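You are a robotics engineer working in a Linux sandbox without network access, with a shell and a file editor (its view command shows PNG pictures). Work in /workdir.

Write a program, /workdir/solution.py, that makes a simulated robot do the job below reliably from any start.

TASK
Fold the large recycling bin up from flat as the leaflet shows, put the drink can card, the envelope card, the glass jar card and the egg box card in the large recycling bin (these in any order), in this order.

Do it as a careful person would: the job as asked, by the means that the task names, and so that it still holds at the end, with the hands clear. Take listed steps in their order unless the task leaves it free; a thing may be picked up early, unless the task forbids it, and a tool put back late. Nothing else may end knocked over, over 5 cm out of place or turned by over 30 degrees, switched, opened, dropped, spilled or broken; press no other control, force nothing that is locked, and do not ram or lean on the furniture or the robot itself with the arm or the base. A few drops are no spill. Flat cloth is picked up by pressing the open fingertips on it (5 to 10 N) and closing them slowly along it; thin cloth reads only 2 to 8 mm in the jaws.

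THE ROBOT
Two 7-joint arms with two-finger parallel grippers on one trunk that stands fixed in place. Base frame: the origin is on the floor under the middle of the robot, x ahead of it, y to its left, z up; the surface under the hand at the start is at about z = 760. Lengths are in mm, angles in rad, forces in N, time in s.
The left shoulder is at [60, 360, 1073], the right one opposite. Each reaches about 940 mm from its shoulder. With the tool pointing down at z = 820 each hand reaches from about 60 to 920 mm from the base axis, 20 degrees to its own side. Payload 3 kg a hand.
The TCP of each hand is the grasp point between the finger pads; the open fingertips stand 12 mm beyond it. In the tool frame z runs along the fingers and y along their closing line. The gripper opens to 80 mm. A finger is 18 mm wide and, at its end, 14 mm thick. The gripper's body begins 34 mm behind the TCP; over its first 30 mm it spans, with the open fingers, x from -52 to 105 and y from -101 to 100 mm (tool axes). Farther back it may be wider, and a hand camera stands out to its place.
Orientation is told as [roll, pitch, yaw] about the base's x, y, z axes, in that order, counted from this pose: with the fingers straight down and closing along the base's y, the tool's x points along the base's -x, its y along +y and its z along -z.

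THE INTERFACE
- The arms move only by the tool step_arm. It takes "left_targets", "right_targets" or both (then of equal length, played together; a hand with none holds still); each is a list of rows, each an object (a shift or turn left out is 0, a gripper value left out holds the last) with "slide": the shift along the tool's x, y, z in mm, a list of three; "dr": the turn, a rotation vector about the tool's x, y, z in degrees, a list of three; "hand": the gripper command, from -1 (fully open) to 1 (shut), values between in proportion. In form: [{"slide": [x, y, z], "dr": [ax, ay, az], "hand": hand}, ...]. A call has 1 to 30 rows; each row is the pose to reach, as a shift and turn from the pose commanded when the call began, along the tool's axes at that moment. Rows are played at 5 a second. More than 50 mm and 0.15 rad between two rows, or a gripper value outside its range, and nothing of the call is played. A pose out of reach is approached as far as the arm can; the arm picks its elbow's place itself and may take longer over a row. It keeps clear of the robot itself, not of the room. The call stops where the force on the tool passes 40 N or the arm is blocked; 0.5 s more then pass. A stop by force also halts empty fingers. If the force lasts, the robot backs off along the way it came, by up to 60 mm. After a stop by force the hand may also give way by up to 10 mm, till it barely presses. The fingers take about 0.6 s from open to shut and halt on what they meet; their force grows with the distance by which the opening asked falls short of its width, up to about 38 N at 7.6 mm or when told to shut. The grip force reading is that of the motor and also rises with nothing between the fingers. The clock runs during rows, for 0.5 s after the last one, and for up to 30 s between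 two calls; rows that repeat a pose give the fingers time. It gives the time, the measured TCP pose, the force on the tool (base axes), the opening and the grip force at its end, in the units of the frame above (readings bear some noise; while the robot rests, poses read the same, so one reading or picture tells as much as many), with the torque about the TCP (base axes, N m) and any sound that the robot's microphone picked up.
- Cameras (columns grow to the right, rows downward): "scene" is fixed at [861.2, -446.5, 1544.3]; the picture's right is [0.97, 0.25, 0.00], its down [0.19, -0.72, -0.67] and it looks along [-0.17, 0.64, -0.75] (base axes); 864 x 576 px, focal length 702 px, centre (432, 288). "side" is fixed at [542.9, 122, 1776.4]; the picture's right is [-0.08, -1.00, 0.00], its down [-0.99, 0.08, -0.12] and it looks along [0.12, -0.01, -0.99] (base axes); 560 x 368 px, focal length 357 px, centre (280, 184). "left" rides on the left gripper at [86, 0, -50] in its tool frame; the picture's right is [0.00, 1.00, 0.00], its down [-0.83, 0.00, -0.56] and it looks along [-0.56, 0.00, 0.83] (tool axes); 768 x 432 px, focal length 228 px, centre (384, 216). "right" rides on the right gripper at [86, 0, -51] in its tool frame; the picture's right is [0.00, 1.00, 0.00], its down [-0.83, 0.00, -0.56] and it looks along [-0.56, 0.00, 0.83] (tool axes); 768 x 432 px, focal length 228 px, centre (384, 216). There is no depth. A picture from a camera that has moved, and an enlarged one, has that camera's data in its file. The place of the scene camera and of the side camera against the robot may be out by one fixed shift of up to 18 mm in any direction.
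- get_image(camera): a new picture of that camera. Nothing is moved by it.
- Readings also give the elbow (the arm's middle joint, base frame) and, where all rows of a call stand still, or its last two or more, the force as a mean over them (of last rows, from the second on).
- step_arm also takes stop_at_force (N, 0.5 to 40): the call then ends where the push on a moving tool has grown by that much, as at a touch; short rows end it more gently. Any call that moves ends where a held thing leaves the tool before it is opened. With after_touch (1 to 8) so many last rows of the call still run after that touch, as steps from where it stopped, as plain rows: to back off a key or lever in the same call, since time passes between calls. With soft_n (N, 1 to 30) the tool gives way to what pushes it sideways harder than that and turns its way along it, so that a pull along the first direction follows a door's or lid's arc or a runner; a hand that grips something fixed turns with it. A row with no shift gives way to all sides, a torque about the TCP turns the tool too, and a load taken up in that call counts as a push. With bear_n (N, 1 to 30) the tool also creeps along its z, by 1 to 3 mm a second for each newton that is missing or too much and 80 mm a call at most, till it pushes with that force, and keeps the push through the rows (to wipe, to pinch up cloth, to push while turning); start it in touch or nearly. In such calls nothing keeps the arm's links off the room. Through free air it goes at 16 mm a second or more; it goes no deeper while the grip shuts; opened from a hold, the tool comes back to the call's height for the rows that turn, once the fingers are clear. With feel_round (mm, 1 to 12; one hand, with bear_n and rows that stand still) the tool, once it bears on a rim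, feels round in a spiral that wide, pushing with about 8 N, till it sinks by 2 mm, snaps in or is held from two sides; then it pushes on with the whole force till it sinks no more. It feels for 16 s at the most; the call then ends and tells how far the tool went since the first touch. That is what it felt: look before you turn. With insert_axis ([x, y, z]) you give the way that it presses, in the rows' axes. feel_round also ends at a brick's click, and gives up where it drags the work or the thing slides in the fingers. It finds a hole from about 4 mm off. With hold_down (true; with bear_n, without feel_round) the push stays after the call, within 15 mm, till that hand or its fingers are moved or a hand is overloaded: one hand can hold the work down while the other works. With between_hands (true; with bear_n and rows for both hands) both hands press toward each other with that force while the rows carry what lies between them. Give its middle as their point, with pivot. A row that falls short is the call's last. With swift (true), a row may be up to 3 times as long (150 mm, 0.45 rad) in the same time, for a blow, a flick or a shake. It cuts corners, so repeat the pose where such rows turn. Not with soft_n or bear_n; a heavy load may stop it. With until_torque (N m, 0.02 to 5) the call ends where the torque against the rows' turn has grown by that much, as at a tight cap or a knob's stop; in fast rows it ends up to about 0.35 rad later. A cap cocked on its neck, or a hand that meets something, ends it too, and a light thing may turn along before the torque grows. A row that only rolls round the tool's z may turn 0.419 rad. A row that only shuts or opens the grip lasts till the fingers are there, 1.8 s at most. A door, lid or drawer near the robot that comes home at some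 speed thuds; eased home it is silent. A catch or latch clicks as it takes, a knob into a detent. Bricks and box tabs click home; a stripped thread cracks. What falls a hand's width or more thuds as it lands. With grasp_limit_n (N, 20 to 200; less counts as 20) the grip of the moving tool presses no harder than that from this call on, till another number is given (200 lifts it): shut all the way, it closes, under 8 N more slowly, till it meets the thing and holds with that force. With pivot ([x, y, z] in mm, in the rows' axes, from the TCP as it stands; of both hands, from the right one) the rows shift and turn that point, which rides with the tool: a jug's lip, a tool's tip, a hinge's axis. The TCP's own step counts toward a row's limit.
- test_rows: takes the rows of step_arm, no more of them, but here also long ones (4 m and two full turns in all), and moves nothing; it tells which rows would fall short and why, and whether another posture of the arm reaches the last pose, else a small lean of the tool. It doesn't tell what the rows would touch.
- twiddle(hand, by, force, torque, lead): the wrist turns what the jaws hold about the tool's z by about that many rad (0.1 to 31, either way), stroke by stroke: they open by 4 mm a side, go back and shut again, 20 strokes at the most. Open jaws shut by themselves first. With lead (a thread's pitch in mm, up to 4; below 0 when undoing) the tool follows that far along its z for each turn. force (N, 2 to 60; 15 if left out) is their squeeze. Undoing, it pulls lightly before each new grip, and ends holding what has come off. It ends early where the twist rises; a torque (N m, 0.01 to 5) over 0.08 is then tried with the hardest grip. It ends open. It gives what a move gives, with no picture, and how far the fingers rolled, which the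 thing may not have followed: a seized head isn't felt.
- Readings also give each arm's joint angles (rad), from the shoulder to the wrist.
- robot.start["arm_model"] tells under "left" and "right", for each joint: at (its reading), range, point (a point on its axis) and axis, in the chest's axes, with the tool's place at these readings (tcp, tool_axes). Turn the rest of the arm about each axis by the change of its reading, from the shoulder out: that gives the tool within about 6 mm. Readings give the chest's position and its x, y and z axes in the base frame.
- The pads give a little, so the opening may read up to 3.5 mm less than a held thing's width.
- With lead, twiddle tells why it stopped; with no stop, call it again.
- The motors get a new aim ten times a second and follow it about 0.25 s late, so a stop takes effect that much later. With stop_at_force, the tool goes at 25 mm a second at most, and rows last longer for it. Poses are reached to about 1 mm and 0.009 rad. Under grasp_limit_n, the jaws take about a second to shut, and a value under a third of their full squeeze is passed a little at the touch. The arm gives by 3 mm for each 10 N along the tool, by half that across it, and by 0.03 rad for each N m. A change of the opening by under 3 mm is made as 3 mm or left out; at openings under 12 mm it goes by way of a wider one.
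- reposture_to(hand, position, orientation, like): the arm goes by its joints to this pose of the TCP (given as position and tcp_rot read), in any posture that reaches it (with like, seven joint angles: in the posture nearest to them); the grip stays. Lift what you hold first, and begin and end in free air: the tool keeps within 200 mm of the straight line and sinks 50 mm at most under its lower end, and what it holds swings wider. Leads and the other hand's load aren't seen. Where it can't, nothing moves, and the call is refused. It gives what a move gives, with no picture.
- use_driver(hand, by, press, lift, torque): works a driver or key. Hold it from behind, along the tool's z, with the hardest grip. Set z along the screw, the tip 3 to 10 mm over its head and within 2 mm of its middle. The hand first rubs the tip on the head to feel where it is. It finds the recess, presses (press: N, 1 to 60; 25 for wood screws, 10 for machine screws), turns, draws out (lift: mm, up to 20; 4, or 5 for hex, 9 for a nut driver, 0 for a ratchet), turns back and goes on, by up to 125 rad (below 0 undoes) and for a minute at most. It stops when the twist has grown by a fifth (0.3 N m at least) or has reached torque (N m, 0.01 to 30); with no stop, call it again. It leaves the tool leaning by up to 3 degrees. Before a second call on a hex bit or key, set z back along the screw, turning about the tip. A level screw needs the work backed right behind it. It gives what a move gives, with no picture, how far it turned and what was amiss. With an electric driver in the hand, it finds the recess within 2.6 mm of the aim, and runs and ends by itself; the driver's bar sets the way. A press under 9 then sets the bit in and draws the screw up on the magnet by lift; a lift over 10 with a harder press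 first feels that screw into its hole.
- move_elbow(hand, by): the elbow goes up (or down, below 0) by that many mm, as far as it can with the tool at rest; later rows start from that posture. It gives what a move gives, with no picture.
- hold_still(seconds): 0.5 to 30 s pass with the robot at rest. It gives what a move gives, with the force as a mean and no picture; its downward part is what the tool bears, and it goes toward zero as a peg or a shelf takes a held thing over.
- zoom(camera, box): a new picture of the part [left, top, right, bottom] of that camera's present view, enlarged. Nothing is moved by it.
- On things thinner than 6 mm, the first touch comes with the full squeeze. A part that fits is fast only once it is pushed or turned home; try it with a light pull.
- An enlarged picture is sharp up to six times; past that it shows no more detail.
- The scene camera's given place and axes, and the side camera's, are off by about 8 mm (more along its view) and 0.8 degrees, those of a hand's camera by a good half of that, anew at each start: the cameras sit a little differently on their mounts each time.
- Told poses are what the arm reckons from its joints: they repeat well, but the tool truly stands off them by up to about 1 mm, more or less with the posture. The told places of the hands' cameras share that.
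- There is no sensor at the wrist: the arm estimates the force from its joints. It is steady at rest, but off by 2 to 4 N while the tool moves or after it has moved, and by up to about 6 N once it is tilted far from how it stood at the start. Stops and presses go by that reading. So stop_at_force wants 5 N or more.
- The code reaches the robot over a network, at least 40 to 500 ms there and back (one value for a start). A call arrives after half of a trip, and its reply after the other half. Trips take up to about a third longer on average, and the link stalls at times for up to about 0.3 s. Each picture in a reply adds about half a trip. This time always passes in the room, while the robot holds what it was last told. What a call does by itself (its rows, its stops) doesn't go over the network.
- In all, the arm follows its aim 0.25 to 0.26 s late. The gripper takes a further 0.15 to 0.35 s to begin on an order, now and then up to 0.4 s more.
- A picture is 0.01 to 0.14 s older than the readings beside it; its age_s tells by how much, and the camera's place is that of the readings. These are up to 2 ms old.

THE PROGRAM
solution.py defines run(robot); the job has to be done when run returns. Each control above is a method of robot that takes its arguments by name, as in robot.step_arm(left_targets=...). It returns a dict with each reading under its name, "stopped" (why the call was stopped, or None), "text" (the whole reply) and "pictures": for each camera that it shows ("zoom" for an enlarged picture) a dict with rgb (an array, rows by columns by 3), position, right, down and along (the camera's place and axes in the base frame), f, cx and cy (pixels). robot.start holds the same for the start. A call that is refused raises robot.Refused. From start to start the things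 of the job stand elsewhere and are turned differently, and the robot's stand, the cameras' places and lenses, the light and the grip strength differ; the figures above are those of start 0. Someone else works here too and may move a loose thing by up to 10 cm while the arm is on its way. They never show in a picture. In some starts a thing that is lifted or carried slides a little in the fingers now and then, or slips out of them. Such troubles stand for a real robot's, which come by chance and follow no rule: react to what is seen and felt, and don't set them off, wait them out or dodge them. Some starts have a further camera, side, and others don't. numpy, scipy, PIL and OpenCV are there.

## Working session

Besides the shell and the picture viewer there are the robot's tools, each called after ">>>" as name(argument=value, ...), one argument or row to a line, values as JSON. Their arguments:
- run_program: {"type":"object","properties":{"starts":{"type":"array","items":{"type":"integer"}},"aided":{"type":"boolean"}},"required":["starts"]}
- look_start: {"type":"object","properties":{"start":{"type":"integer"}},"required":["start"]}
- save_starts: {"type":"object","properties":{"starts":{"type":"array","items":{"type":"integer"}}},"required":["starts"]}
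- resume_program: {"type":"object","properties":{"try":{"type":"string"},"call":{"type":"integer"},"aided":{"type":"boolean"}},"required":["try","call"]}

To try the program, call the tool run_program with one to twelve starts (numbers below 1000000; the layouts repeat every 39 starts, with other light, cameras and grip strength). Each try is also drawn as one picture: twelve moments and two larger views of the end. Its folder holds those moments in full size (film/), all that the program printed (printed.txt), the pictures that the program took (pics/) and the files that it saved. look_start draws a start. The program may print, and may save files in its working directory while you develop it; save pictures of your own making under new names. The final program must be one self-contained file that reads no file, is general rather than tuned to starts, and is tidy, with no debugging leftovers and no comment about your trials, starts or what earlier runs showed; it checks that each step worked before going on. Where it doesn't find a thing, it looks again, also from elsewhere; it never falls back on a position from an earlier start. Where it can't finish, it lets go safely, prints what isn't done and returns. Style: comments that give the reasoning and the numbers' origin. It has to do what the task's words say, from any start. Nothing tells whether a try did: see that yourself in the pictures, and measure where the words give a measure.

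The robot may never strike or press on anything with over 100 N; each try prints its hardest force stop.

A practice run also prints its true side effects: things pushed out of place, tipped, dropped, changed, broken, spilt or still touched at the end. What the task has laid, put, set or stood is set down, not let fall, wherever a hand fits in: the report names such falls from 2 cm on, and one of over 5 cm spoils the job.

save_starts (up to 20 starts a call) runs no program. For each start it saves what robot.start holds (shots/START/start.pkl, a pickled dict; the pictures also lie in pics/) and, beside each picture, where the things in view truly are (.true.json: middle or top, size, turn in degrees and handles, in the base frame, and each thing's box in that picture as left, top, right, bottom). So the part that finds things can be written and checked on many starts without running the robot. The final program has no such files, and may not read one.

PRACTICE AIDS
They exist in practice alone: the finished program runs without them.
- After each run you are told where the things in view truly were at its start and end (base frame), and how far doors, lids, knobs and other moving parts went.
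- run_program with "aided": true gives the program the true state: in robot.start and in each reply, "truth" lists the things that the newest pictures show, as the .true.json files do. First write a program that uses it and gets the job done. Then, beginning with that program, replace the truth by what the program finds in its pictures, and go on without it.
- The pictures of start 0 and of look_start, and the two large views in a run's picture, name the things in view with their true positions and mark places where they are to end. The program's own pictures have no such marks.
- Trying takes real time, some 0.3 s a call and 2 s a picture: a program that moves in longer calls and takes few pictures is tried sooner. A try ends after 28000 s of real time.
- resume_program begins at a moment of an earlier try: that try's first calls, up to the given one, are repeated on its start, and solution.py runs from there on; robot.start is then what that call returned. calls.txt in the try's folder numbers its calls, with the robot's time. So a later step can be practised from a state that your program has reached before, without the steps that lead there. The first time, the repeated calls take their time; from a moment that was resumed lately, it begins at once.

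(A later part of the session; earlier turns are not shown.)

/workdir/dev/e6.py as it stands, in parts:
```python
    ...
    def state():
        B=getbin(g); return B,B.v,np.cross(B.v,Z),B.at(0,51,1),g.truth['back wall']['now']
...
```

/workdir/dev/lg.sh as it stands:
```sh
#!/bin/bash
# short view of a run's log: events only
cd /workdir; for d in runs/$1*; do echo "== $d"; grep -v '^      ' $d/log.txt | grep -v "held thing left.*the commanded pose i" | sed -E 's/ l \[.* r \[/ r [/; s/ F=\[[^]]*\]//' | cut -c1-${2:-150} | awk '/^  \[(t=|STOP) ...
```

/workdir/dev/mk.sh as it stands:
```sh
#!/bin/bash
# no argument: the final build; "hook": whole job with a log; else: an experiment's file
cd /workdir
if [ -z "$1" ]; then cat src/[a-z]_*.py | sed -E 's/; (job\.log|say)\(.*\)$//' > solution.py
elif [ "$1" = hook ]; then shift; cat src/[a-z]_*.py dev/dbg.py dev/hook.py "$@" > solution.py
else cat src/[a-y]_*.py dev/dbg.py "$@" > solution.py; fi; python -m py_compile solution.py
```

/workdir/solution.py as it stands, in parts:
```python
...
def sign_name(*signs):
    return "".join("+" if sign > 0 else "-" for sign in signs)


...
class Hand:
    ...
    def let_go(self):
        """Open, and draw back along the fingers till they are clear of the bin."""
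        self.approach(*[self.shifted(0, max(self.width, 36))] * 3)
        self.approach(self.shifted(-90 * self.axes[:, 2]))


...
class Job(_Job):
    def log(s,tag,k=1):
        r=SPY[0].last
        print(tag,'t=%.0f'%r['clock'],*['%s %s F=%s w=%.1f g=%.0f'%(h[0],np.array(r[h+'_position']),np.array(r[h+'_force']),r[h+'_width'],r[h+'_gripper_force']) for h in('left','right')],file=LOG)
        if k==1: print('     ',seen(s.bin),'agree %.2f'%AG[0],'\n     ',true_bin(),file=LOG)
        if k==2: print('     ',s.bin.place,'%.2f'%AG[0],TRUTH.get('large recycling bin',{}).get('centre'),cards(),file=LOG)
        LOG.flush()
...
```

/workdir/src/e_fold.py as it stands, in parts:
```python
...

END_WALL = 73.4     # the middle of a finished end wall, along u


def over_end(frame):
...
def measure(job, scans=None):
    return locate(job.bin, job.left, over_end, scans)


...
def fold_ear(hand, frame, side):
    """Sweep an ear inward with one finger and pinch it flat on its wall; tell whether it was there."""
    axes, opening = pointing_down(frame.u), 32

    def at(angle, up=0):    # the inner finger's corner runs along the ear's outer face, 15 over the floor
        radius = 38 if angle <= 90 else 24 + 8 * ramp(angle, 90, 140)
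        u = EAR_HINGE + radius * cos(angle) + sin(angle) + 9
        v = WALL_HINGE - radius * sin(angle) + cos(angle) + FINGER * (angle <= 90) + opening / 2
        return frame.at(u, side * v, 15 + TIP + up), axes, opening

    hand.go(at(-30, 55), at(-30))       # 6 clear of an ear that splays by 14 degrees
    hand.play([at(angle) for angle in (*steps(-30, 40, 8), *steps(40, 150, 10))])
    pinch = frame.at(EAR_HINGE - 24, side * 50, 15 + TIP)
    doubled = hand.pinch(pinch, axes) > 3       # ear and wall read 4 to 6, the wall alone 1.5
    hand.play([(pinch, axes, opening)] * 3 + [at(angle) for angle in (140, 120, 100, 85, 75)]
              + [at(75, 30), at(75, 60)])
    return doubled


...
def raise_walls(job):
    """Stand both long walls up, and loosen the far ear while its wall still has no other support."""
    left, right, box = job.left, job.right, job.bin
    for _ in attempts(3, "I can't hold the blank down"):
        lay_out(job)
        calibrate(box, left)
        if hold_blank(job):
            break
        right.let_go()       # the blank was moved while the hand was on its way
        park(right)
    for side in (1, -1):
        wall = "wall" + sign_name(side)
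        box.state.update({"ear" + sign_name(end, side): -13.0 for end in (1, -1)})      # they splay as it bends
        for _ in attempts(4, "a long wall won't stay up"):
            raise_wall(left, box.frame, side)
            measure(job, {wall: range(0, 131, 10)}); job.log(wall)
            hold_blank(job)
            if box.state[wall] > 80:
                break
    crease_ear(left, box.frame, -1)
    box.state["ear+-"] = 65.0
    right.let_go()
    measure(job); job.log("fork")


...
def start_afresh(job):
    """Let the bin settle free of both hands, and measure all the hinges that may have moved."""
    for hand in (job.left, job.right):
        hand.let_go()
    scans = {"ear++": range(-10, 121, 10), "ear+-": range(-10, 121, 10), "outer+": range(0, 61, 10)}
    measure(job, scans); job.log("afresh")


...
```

>>> run_program(
  starts=[7832,7836,7834,7811],
  aided=true,
)

```text
start 7832: the program ran to its end; ended at 289 s after 149 calls; force stops 0; side effects: none; picture: runs/081_start7832/film.png
truly, at the start (base frame, mm): large recycling bin middle [702.0, 213.0, 761.0], turned -97.0 degrees; drink can card middle [712.0, -99.0, 786.0], turned -173.0 degrees; large recycling bin top [706.0, 213.0, 762.0], turned -97.0 degrees; envelope card middle [620.0, -109.0, 786.0], turned -173.0 degrees; glass jar card middle [695.0, -157.0, 786.0], turned -173.0 degrees; egg box card middle [604.0, -167.0, 786.0], turned -173.0 degrees; sweet wrapper card middle [574.0, -114.0, 786.0], turned -173.0 degrees; glue tube card middle [649.0, -162.0, 786.0], turned -173.0 degrees; card holder middle [646.0, -134.0, 769.0], turned -173.0 degrees; tea bag card middle [666.0, -104.0, 786.0], turned -173.0 degrees; large recycling bin left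 front ear middle [637.0, 318.0, 761.0], turned to -0.0 degrees (shut 90.0, open 0.0); large recycling bin front wall middle [623.0, 223.0, 761.0], turned to -0.0 degrees (shut 90.0, open 0.0); large recycling bin left outer wall middle [715.0, 317.0, 761.0], turned to 0.0 degrees (shut 90.0, open 0.0); large recycling bin left wall top middle [719.0, 347.0, 761.0], turned to -0.0 degrees (shut 90.0, open 0.0); large recycling bin left inner wall middle [723.0, 377.0, 761.0], turned to -0.0 degrees (shut 90.0, open 0.0); large recycling bin right front ear middle [613.0, 128.0, 761.0], turned to -0.0 degrees (shut 90.0, open 0.0)
truly, at the end (base frame, mm): large recycling bin middle [606.0, 216.0, 761.0], turned 91.0 degrees; drink can card middle [712.0, -99.0, 786.0], turned -173.0 degrees; large recycling bin top [602.0, 216.0, 762.0], turned 91.0 degrees; envelope card middle [620.0, -109.0, 786.0], turned -173.0 degrees; glass jar card middle [695.0, -157.0, 786.0], turned -173.0 degrees; egg box card middle [604.0, -167.0, 786.0], turned -173.0 degrees; large recycling bin right wall top middle [605.0, 290.0, 818.0], turned to 91.1 degrees (shut 90.0, open 0.0); large recycling bin right back ear middle [577.0, 290.0, 788.0], turned to 89.4 degrees (shut 90.0, open 0.0); large recycling bin right outer wall middle [605.0, 292.0, 790.0], turned to 89.5 degrees (shut 90.0, open 0.0); large recycling bin right inner wall middle [605.0, 287.0, 790.0], turned to 88.2 degrees (shut 90.0, open 0.0); large recycling bin right front ear middle [634.0, 290.0, 788.0], turned to 89.4 degrees (shut 90.0, open 0.0); large recycling bin back wall middle [555.0, 216.0, 790.0], turned to 89.8 degrees (shut 90.0, open 0.0)
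truly, parts that move: large recycling bin left front ear turns from 90 (shut) to 0 (open) degrees: -0 at the start, -27.5 to 172.1 on the way, 89.4 at the end; large recycling bin front wall turns from 90 (shut) to 0 (open) degrees: -0 at the start, -0 to 153 on the way, 90.1 at the end; large recycling bin left outer wall turns from 90 (shut) to 0 (open) degrees: 0 at the start, -0.1 to 90.4 on the way, 89.5 at the end; large recycling bin left wall top turns from 90 (shut) to 0 (open) degrees: -0 at the start, -0.3 to 103 on the way, 91.5 at the end; large recycling bin left inner wall turns from 90 (shut) to 0 (open) degrees: -0 at the start, -0.3 to 96.6 on the way, 87.7 at the end; large recycling bin right front ear turns from 90 (shut) to 0 (open) degrees: -0 at the start, -27.5 to 172.1 on the way, 89.4 at the end; large recycling bin right outer wall turns from 90 (shut) to 0 (open) degrees: 0 at the start, -0.1 to 90.4 on the way, 89.5 at the end; large recycling bin right wall top turns from 90 (shut) to 0 (open) degrees: -0 at the start, -1 to 103.5 on the way, 91.1 at the end

start 7836: the program ran to its end; ended at 332 s after 167 calls; force stops 0; side effects: none; picture: runs/081_start7836/film.png
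truly, at the start (base frame, mm): large recycling bin middle [594.0, 258.0, 761.0], turned -92.0 degrees; drink can card middle [570.0, -227.0, 786.0], turned 99.0 degrees; large recycling bin top [598.0, 258.0, 762.0], turned -92.0 degrees; envelope card middle [556.0, -136.0, 786.0], turned 99.0 degrees; glass jar card middle [511.0, -212.0, 786.0], turned 99.0 degrees; egg box card middle [497.0, -122.0, 786.0], turned 99.0 degrees; glue tube card middle [504.0, -167.0, 786.0], turned 99.0 degrees; large recycling bin right front ear middle [513.0, 165.0, 761.0], turned to -0.0 degrees (shut 90.0, open 0.0); large recycling bin front wall middle [514.0, 261.0, 761.0], turned to -0.0 degrees (shut 90.0, open 0.0); tea bag card middle [563.0, -181.0, 786.0], turned 99.0 degrees; card holder middle [532.0, -163.0, 769.0], turned 99.0 degrees; large recycling bin right outer wall middle [590.0, 154.0, 761.0], turned to 0.0 degrees (shut 90.0, open 0.0); large recycling bin right wall top middle [589.0, 123.0, 761.0], turned to -0.0 degrees (shut 90.0, open 0.0); sweet wrapper card middle [549.0, -90.0, 786.0], turned 99.0 degrees; large recycling bin left front ear middle [519.0, 356.0, 761.0], turned to -0.0 degrees (shut 90.0, open 0.0); large recycling bin right inner wall middle [588.0, 93.0, 761.0], turned to -0.0 degrees (shut 90.0, open 0.0)
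truly, at the end (base frame, mm): large recycling bin middle [567.0, 239.0, 761.0], turned 90.0 degrees; drink can card middle [570.0, -227.0, 786.0], turned 99.0 degrees; large recycling bin top [563.0, 239.0, 762.0], turned 90.0 degrees; envelope card middle [556.0, -136.0, 786.0], turned 99.0 degrees; glass jar card middle [511.0, -212.0, 786.0], turned 99.0 degrees; egg box card middle [497.0, -122.0, 786.0], turned 99.0 degrees; large recycling bin right wall top middle [566.0, 312.0, 818.0], turned to 90.8 degrees (shut 90.0, open 0.0); large recycling bin right back ear middle [538.0, 312.0, 788.0], turned to 89.4 degrees (shut 90.0, open 0.0); large recycling bin right outer wall middle [566.0, 315.0, 790.0], turned to 89.5 degrees (shut 90.0, open 0.0); large recycling bin right inner wall middle [566.0, 310.0, 790.0], turned to 88.5 degrees (shut 90.0, open 0.0); large recycling bin back wall middle [516.0, 238.0, 790.0], turned to 90.1 degrees (shut 90.0, open 0.0)
truly, parts that move: large recycling bin right front ear turns from 90 (shut) to 0 (open) degrees: -0 at the start, -27.5 to 172.1 on the way, 89.4 at the end; large recycling bin front wall turns from 90 (shut) to 0 (open) degrees: -0 at the start, -0 to 153.5 on the way, 90.1 at the end; large recycling bin right outer wall turns from 90 (shut) to 0 (open) degrees: 0 at the start, -0.3 to 90.4 on the way, 89.5 at the end; large recycling bin right wall top turns from 90 (shut) to 0 (open) degrees: -0 at the start, -0.9 to 103.4 on the way, 90.8 at the end; large recycling bin left front ear turns from 90 (shut) to 0 (open) degrees: -0 at the start, -27.5 to 172.1 on the way, 89.4 at the end; large recycling bin right inner wall turns from 90 (shut) to 0 (open) degrees: -0 at the start, -0 to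 100.1 on the way, 88.5 at the end; large recycling bin right back ear turns from 90 (shut) to 0 (open) degrees: -0 at the start, -29 to 172.1 on the way, 89.4 at the end; large recycling bin left outer wall turns from 90 (shut) to 0 (open) degrees: 0 at the start, 0 to 90.4 on the way, 89.5 at the end

start 7834: the program ran to its end; ended at 283 s after 142 calls; force stops 0; side effects: none; picture: runs/081_start7834/film.png
truly, at the start (base frame, mm): large recycling bin middle [632.0, 364.0, 761.0], turned -73.0 degrees; drink can card middle [517.0, -155.0, 786.0], turned 22.0 degrees; large recycling bin top [636.0, 366.0, 762.0], turned -73.0 degrees; envelope card middle [602.0, -120.0, 786.0], turned 22.0 degrees; glass jar card middle [517.0, -94.0, 786.0], turned 22.0 degrees; egg box card middle [603.0, -59.0, 786.0], turned 22.0 degrees; tea bag card middle [560.0, -137.0, 786.0], turned 22.0 degrees; glue tube card middle [560.0, -77.0, 786.0], turned 22.0 degrees; card holder middle [571.0, -103.0, 769.0], turned 22.0 degrees; sweet wrapper card middle [645.0, -102.0, 786.0], turned 22.0 degrees; large recycling bin front wall middle [556.0, 341.0, 761.0], turned to -0.0 degrees (shut 90.0, open 0.0); large recycling bin left front ear middle [529.0, 433.0, 761.0], turned to 0.0 degrees (shut 90.0, open 0.0); large recycling bin right front ear middle [585.0, 250.0, 761.0], turned to -0.0 degrees (shut 90.0, open 0.0); large recycling bin left outer wall middle [601.0, 464.0, 761.0], turned to -0.0 degrees (shut 90.0, open 0.0); large recycling bin right outer wall middle [662.0, 264.0, 761.0], turned to -0.1 degrees (shut 90.0, open 0.0); large recycling bin left wall top middle [592.0, 494.0, 761.0], turned to 0.0 degrees (shut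 90.0, open 0.0)
truly, at the end (base frame, mm): large recycling bin middle [512.0, 226.0, 761.0], turned -90.0 degrees; drink can card middle [517.0, -155.0, 786.0], turned 22.0 degrees; large recycling bin top [516.0, 226.0, 762.0], turned -90.0 degrees; envelope card middle [602.0, -120.0, 786.0], turned 22.0 degrees; glass jar card middle [517.0, -94.0, 786.0], turned 22.0 degrees; egg box card middle [603.0, -59.0, 786.0], turned 22.0 degrees; large recycling bin left wall top middle [512.0, 337.0, 807.0], turned to 56.6 degrees (shut 90.0, open 0.0); large recycling bin left inner wall middle [512.0, 311.0, 820.0], turned to 51.4 degrees (shut 90.0, open 0.0); large recycling bin left front ear middle [483.0, 300.0, 788.0], turned to 89.0 degrees (shut 90.0, open 0.0); large recycling bin left outer wall middle [512.0, 320.0, 783.0], turned to 50.5 degrees (shut 90.0, open 0.0); large recycling bin left back ear middle [542.0, 300.0, 789.0], turned to 89.2 degrees (shut 90.0, open 0.0); large recycling bin front wall middle [461.0, 226.0, 790.0], turned to 90.3 degrees (shut 90.0, open 0.0); large recycling bin back wall middle [564.0, 226.0, 790.0], turned to 87.3 degrees (shut 90.0, open 0.0)
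truly, parts that move: large recycling bin front wall turns from 90 (shut) to 0 (open) degrees: -0 at the start, -0 to 153.9 on the way, 90.3 at the end; large recycling bin left front ear turns from 90 (shut) to 0 (open) degrees: 0 at the start, -28.5 to 172.1 on the way, 89 at the end; large recycling bin right front ear turns from 90 (shut) to 0 (open) degrees: -0 at the start, -28.5 to 0.3 on the way, -12.9 at the end; large recycling bin left outer wall turns from 90 (shut) to 0 (open) degrees: -0 at the start, -0 to 90.4 on the way, 50.5 at the end; large recycling bin right outer wall turns from 90 (shut) to 0 (open) degrees: -0.1 at the start, -2.2 to 5.6 on the way, 0.3 at the end; large recycling bin left wall top turns from 90 (shut) to 0 (open) degrees: 0 at the start, 0 to 103.6 on the way, 56.6 at the end; large recycling bin right wall top turns from 90 (shut) to 0 (open) degrees: 0 at the start, -1 to 0.8 on the way, 0.8 at the end; large recycling bin right inner wall turns from 90 (shut) to 0 (open) degrees: 0 at the start, 0 to 1.3 on the way, 0.8 at the end
I had to stop: I have lost sight of the bin.
Not done: the bin isn't folded up, and no card is in it.

start 7811: the program ran to its end; ended at 340 s after 179 calls; force stops 0; side effects: none; picture: runs/081_start7811/film.png
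truly, at the start (base frame, mm): large recycling bin middle [520.0, 258.0, 761.0], turned 78.0 degrees; drink can card middle [619.0, -52.0, 786.0], turned 88.0 degrees; large recycling bin top [516.0, 259.0, 762.0], turned 78.0 degrees; envelope card middle [622.0, 40.0, 786.0], turned 88.0 degrees; glass jar card middle [564.0, -27.0, 786.0], turned 88.0 degrees; egg box card middle [567.0, 65.0, 786.0], turned 88.0 degrees; tea bag card middle [621.0, -6.0, 786.0], turned 88.0 degrees; glue tube card middle [566.0, 19.0, 786.0], turned 88.0 degrees; large recycling bin right front ear middle [616.0, 335.0, 761.0], turned to -0.0 degrees (shut 90.0, open 0.0); large recycling bin right outer wall middle [542.0, 360.0, 761.0], turned to 0.0 degrees (shut 90.0, open 0.0); large recycling bin right wall top middle [548.0, 390.0, 761.0], turned to -0.0 degrees (shut 90.0, open 0.0); large recycling bin right inner wall middle [555.0, 420.0, 761.0], turned to -0.0 degrees (shut 90.0, open 0.0); card holder middle [594.0, 18.0, 769.0], turned 88.0 degrees; large recycling bin front wall middle [598.0, 241.0, 761.0], turned to -0.0 degrees (shut 90.0, open 0.0); large recycling bin right back ear middle [464.0, 368.0, 761.0], turned to -0.0 degrees (shut 90.0, open 0.0); large recycling bin back wall middle [442.0, 275.0, 761.0], turned to -0.0 degrees (shut 90.0, open 0.0)
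truly, at the end (base frame, mm): large recycling bin middle [515.0, 374.0, 761.0], turned -90.0 degrees; drink can card middle [619.0, -52.0, 786.0], turned 88.0 degrees; large recycling bin top [519.0, 374.0, 762.0], turned -90.0 degrees; envelope card middle [622.0, 40.0, 786.0], turned 88.0 degrees; glass jar card middle [564.0, -27.0, 786.0], turned 88.0 degrees; egg box card middle [567.0, 65.0, 786.0], turned 88.0 degrees; large recycling bin left wall top middle [515.0, 447.0, 818.0], turned to 90.8 degrees (shut 90.0, open 0.0); large recycling bin left front ear middle [486.0, 447.0, 788.0], turned to 89.4 degrees (shut 90.0, open 0.0); large recycling bin left outer wall middle [515.0, 450.0, 790.0], turned to 89.5 degrees (shut 90.0, open 0.0); large recycling bin left inner wall middle [515.0, 445.0, 790.0], turned to 88.5 degrees (shut 90.0, open 0.0); large recycling bin front wall middle [464.0, 374.0, 790.0], turned to 90.1 degrees (shut 90.0, open 0.0); large recycling bin left back ear middle [544.0, 447.0, 788.0], turned to 89.4 degrees (shut 90.0, open 0.0); large recycling bin right wall top middle [514.0, 300.0, 818.0], turned to 91.2 degrees (shut 90.0, open 0.0); large recycling bin back wall middle [566.0, 373.0, 790.0], turned to 90.1 degrees (shut 90.0, open 0.0); large recycling bin right front ear middle [486.0, 300.0, 788.0], turned to 89.4 degrees (shut 90.0, open 0.0); large recycling bin right inner wall middle [514.0, 303.0, 790.0], turned to 88.1 degrees (shut 90.0, open 0.0)
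truly, parts that move: large recycling bin right front ear turns from 90 (shut) to 0 (open) degrees: -0 at the start, -31.2 to 172.1 on the way, 89.4 at the end; large recycling bin right outer wall turns from 90 (shut) to 0 (open) degrees: 0 at the start, 0 to 90.4 on the way, 89.5 at the end; large recycling bin right wall top turns from 90 (shut) to 0 (open) degrees: -0 at the start, -0 to 103 on the way, 91.2 at the end; large recycling bin right inner wall turns from 90 (shut) to 0 (open) degrees: -0 at the start, -0 to 107.4 on the way, 88.1 at the end; large recycling bin front wall turns from 90 (shut) to 0 (open) degrees: -0 at the start, -0 to 154.6 on the way, 90.1 at the end; large recycling bin right back ear turns from 90 (shut) to 0 (open) degrees: -0 at the start, -32 to 172.1 on the way, 89.4 at the end; large recycling bin back wall turns from 90 (shut) to 0 (open) degrees: -0 at the start, -0 to 154.7 on the way, 90.1 at the end; large recycling bin left front ear turns from 90 (shut) to 0 (open) degrees: -0 at the start, -31.2 to 172.1 on the way, 89.4 at the end
```

```bash
cd /workdir && dev/lg.sh 081; for s in 7836 7834; do grep -A2 "^afresh" runs/081_start$s/log.txt | grep -v ^afresh | cut -c1-200; done;  grep -A2 "^fork" runs/081_start7832/log.txt | cut -c1-200
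```

```text
== runs/081_start7811
survey 379 702 t=11; drag x=520.2 y=257.9 yaw=78.1 [ 15. 115.   0.] 8; drag x=538.4 y=337.8 yaw=77.7 [-2.8 35.   0. ] 8; swing x=535.7 y=385.2 yaw=76.8 13.15309474473979; held t=65; wall+ t=88; wall- t=111; fork t=131; gripped t=136; ear True t=149; ear True t=161; tipped t=171; gripped t=175;   [heard click t=198]; press 7.2 [73.2 -0.3 24.5] 7.4; end True t=198; beyond 0.00; turned t=225; gripped t=231; ear True t=242; ear True t=254; tipped t=263; gripped t=267; SAB nopress; end False t=285; beyond 0.99; sprung t=305;   [heard click t=322]; press 7.2 [73.4 -0.9 24.8] 6.5; end True t=324; beyond 0.00; 
== runs/081_start7832
survey 529 850 t=13; drag x=700.5 y=213.3 yaw=82.9 [-79.9  -0.6   0. ] 8; held t=47; wall+ t=70; wall- t=94; SAB crease halted; fork t=109; gripped t=114; ear True t=127; ear True t=140; tipped t=149; gripped t=153;   [heard click t=176]; press 7.2 [73.1 -0.1 24.1] 7.1; end True t=178; beyond 0.00; turned t=205; gripped t=211; ear True t=224; ear True t=236; tipped t=245; gripped t=249;   [heard click t=272]; press 7.2 [73.1 -0.8 24.1] 6.7; end True t=274; beyond 0.00; 
== runs/081_start7834
survey 431 751 t=12; drag x=631.8 y=363.0 yaw=106.8 [-88.4  -0.   -0. ] 38; drag x=550.5 y=363.6 yaw=107.8 [ -13.6 -121.8    0. ] 8; swing x=545.7 y=266.2 yaw=108.0 -18.028590021837033; drag x=520.5 y=268.8 yaw=91.1 [ -7.5 -30.8   0. ] 8; held t=84; wall+ t=108; wall- t=131; fork t=153; gripped t=159; ear True t=172; ear True t=185; tipped t=196; gripped t=201; tipped t=211; gripped t=215; SAB press; afresh t=253; 
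I had to stop: I have lost sight of the bin.
Not done: the bin isn't folded up, and no card is in it.
== runs/081_start7836
survey 430 751 t=12; drag x=593.6 y=256.8 yaw=88.1 [-23.6 -18.8   0. ] 8; held t=46; wall+ t=70; wall- t=94; fork t=116; gripped t=122; SAB ear; afresh t=140; gripped t=147; ear True t=160; ear True t=172; tipped t=182; gripped t=186;   [heard click t=211]; press 7.2 [73.5 -0.6 24.5] 7.0; end True t=211; beyond 0.00; turned t=238; gripped t=244; ear True t=257; ear True t=270; SAB tip; afresh t=285; gripped t=291;   [heard click t=316]; press 7.2 [73.3 -0.9 24.6] 7.0; end True t=316; beyond 0.00; 
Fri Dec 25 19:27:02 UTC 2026
      x=573.3 y=239.8 yaw=87.1 wall+=90.7 ear++=-12.4 ear-+=-13.0 outer+=1.3 wall-=87.2 ear+-=63.3 ear--=-13.0 agree 0.84 
      true [573.0, 241.0, 761.0] -93.0 0 fw=90 lbe=92 lfe=-12 rbe=-13 rfe=-12
--
      x=567.9 y=237.4 yaw=90.3 wall-=92.8 ear--=90.0 ear+-=39.7 outer-=90.0 top-=94.0 inner-=85.0 wall+=91.0 ear-+=90.0 ear++=22.9 outer+=15.6 agree 0.99 
      true [568.0, 239.0, 761.0] 90.0 0 bw=90 lbe=89 lfe=89 liw=88 low=90 lwt=91 rbe=91 rfe=91
      x=512.6 y=257.4 yaw=91.6 wall+=93.3 ear++=4.4 ear-+=-13.0 outer+=61.5 wall-=89.8 ear+-=13.5 ear--=-13.0 agree 0.60 
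      true [514.0, 247.0, 761.0] -88.0 0 fw=90 lbe=89 lfe=89 liw=52 low=51 lwt=57 rbe=-12 rfe=-13
fork t=109 l [633.1 323.5 910.6] F=[ 0.6 -0.7 -0.7] w=79.8 g=0 r [603.9  55.9 850.4] F=[-0.5  0.6 -0.9] w=75.9 g=0
      x=622.1 y=212.5 yaw=84.4 wall+=91.2 ear++=-13.0 ear-+=-13.0 wall-=88.8 ear+-=65.0 ear--=-13.0 agree 0.85 
      true [623.0, 213.0, 761.0] -96.0 0 lbe=35 lfe=-12 rbe=-12 rfe=-12
```

```bash
cd /workdir && python - <<'E'
def sub(p,a,b):
    s=open(p).read(); assert s.count(a)==1,(p,a,s.count(a)); open(p,'w').write(s.replace(a,b))
sub('src/e_fold.py','''    """Let the bin settle free of both hands, and measure all the hinges that may have moved."""
    for hand in (job.left, job.right):
        hand.let_go()
    scans = {"ear++": range(-10, 121, 10), "ear+-": range(-10, 121, 10), "outer+": range(0, 61, 10)}
    measure(job, scans); job.log("afresh")''','''    """Let the bin settle free of both hands, and see which of its ears still stand out."""
    for hand in (job.left, job.right):
        hand.let_go()
    measure(job, {"ear++": (90, SPLAY), "ear+-": (90, SPLAY)}); job.log("afresh")''')
sub('src/e_fold.py','''END_WALL = 73.4     # the middle of a finished end wall, along u
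''','''END_WALL = 73.4     # the middle of a finished end wall, along u
SPLAY = -13.0       # an ear's angle once its wall is up: the table bends it outward on the way
''')
sub('src/e_fold.py','''box.state.update({"ear" + sign_name(end, side): -13.0 for end in (1, -1)})      # they splay as it bends''','''box.state.update({"ear" + sign_name(end, side): SPLAY for end in (1, -1)})''')
sub('src/e_fold.py','''# 6 clear of an ear that splays by 14 degrees''','''# 6 clear of the splayed ear''')
E
dev/mk.sh; awk 'length>112{print FILENAME": "FNR": "length}' solution.py | wc -l; awk 'length>112{print FNR": "$0}' solution.py; grep -n "say(\|job.log\|; " solution.py | grep -v "#.*; \|\"\"\".*; " | head -20; python -m pyflakes solution.py 2>&1 | head; python -m pycodestyle --max-line-length=120 solution.py 2>&1 | head
```

```text
11
271:             return np.concatenate([(values - rest) / spread] + [reach / 4 * np.arctan(4 * miss / reach) for miss in misses])
329:     FLOOR = [(END_HINGE, WALL_HINGE), (-END_HINGE, WALL_HINGE), (-END_HINGE, -WALL_HINGE), (END_HINGE, -WALL_HINGE)]
496:                 path.append((position + shift * share, lean @ turned(UP, now[3]) @ pointing_down(-AHEAD), opening))
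864:             return finger((53 - ramp(angle, 0, 45)) * cos(angle), low + 52 * sin(angle) - 8 * ramp(angle, 50, 80))
946:         return (crease + turn @ (grip - crease) + UP * 2 * ramp(angle, 0, 10) - frame.u * draw * max(0, angle - 5),
969:         return finger(length * cos(angle) + sin(angle), max(5, length * sin(angle) - 30 + 14 * ramp(angle, 15, 75)),
973:         return finger(45 * cos(angle) + sin(angle) - 2.4 * ramp(angle, 90, 135), 58 + 45 * sin(angle) - cos(angle))
978:     hand.play([astride(frame, 42, 122, 54)] + [astride(frame, 42, outer, 49) for outer in (122, 108, 94, 84, 79)])
1020:         hand.play([astride(frame, inner, 79, up) for inner, up in ((43, 44), (43, 39), (43, 34), (46, 28), (50, 22))])
1175:         face = view.sample(view.project(frame.grid(u + np.arange(-19, 19, 0.5), v + 1.5, np.arange(18, 44, 0.5))))
1264:     while shortfall(job.right, goal) > -8 and clearance(box, job.holder, Frame(*goal).origin - box.frame.origin) > 22:
995:    In this order, since a loaded tab sticks on the floor. The wall is 6.8 thick; squeezed, its
python3.13: No module named pyflakes
python3.13: No module named pycodestyle
```

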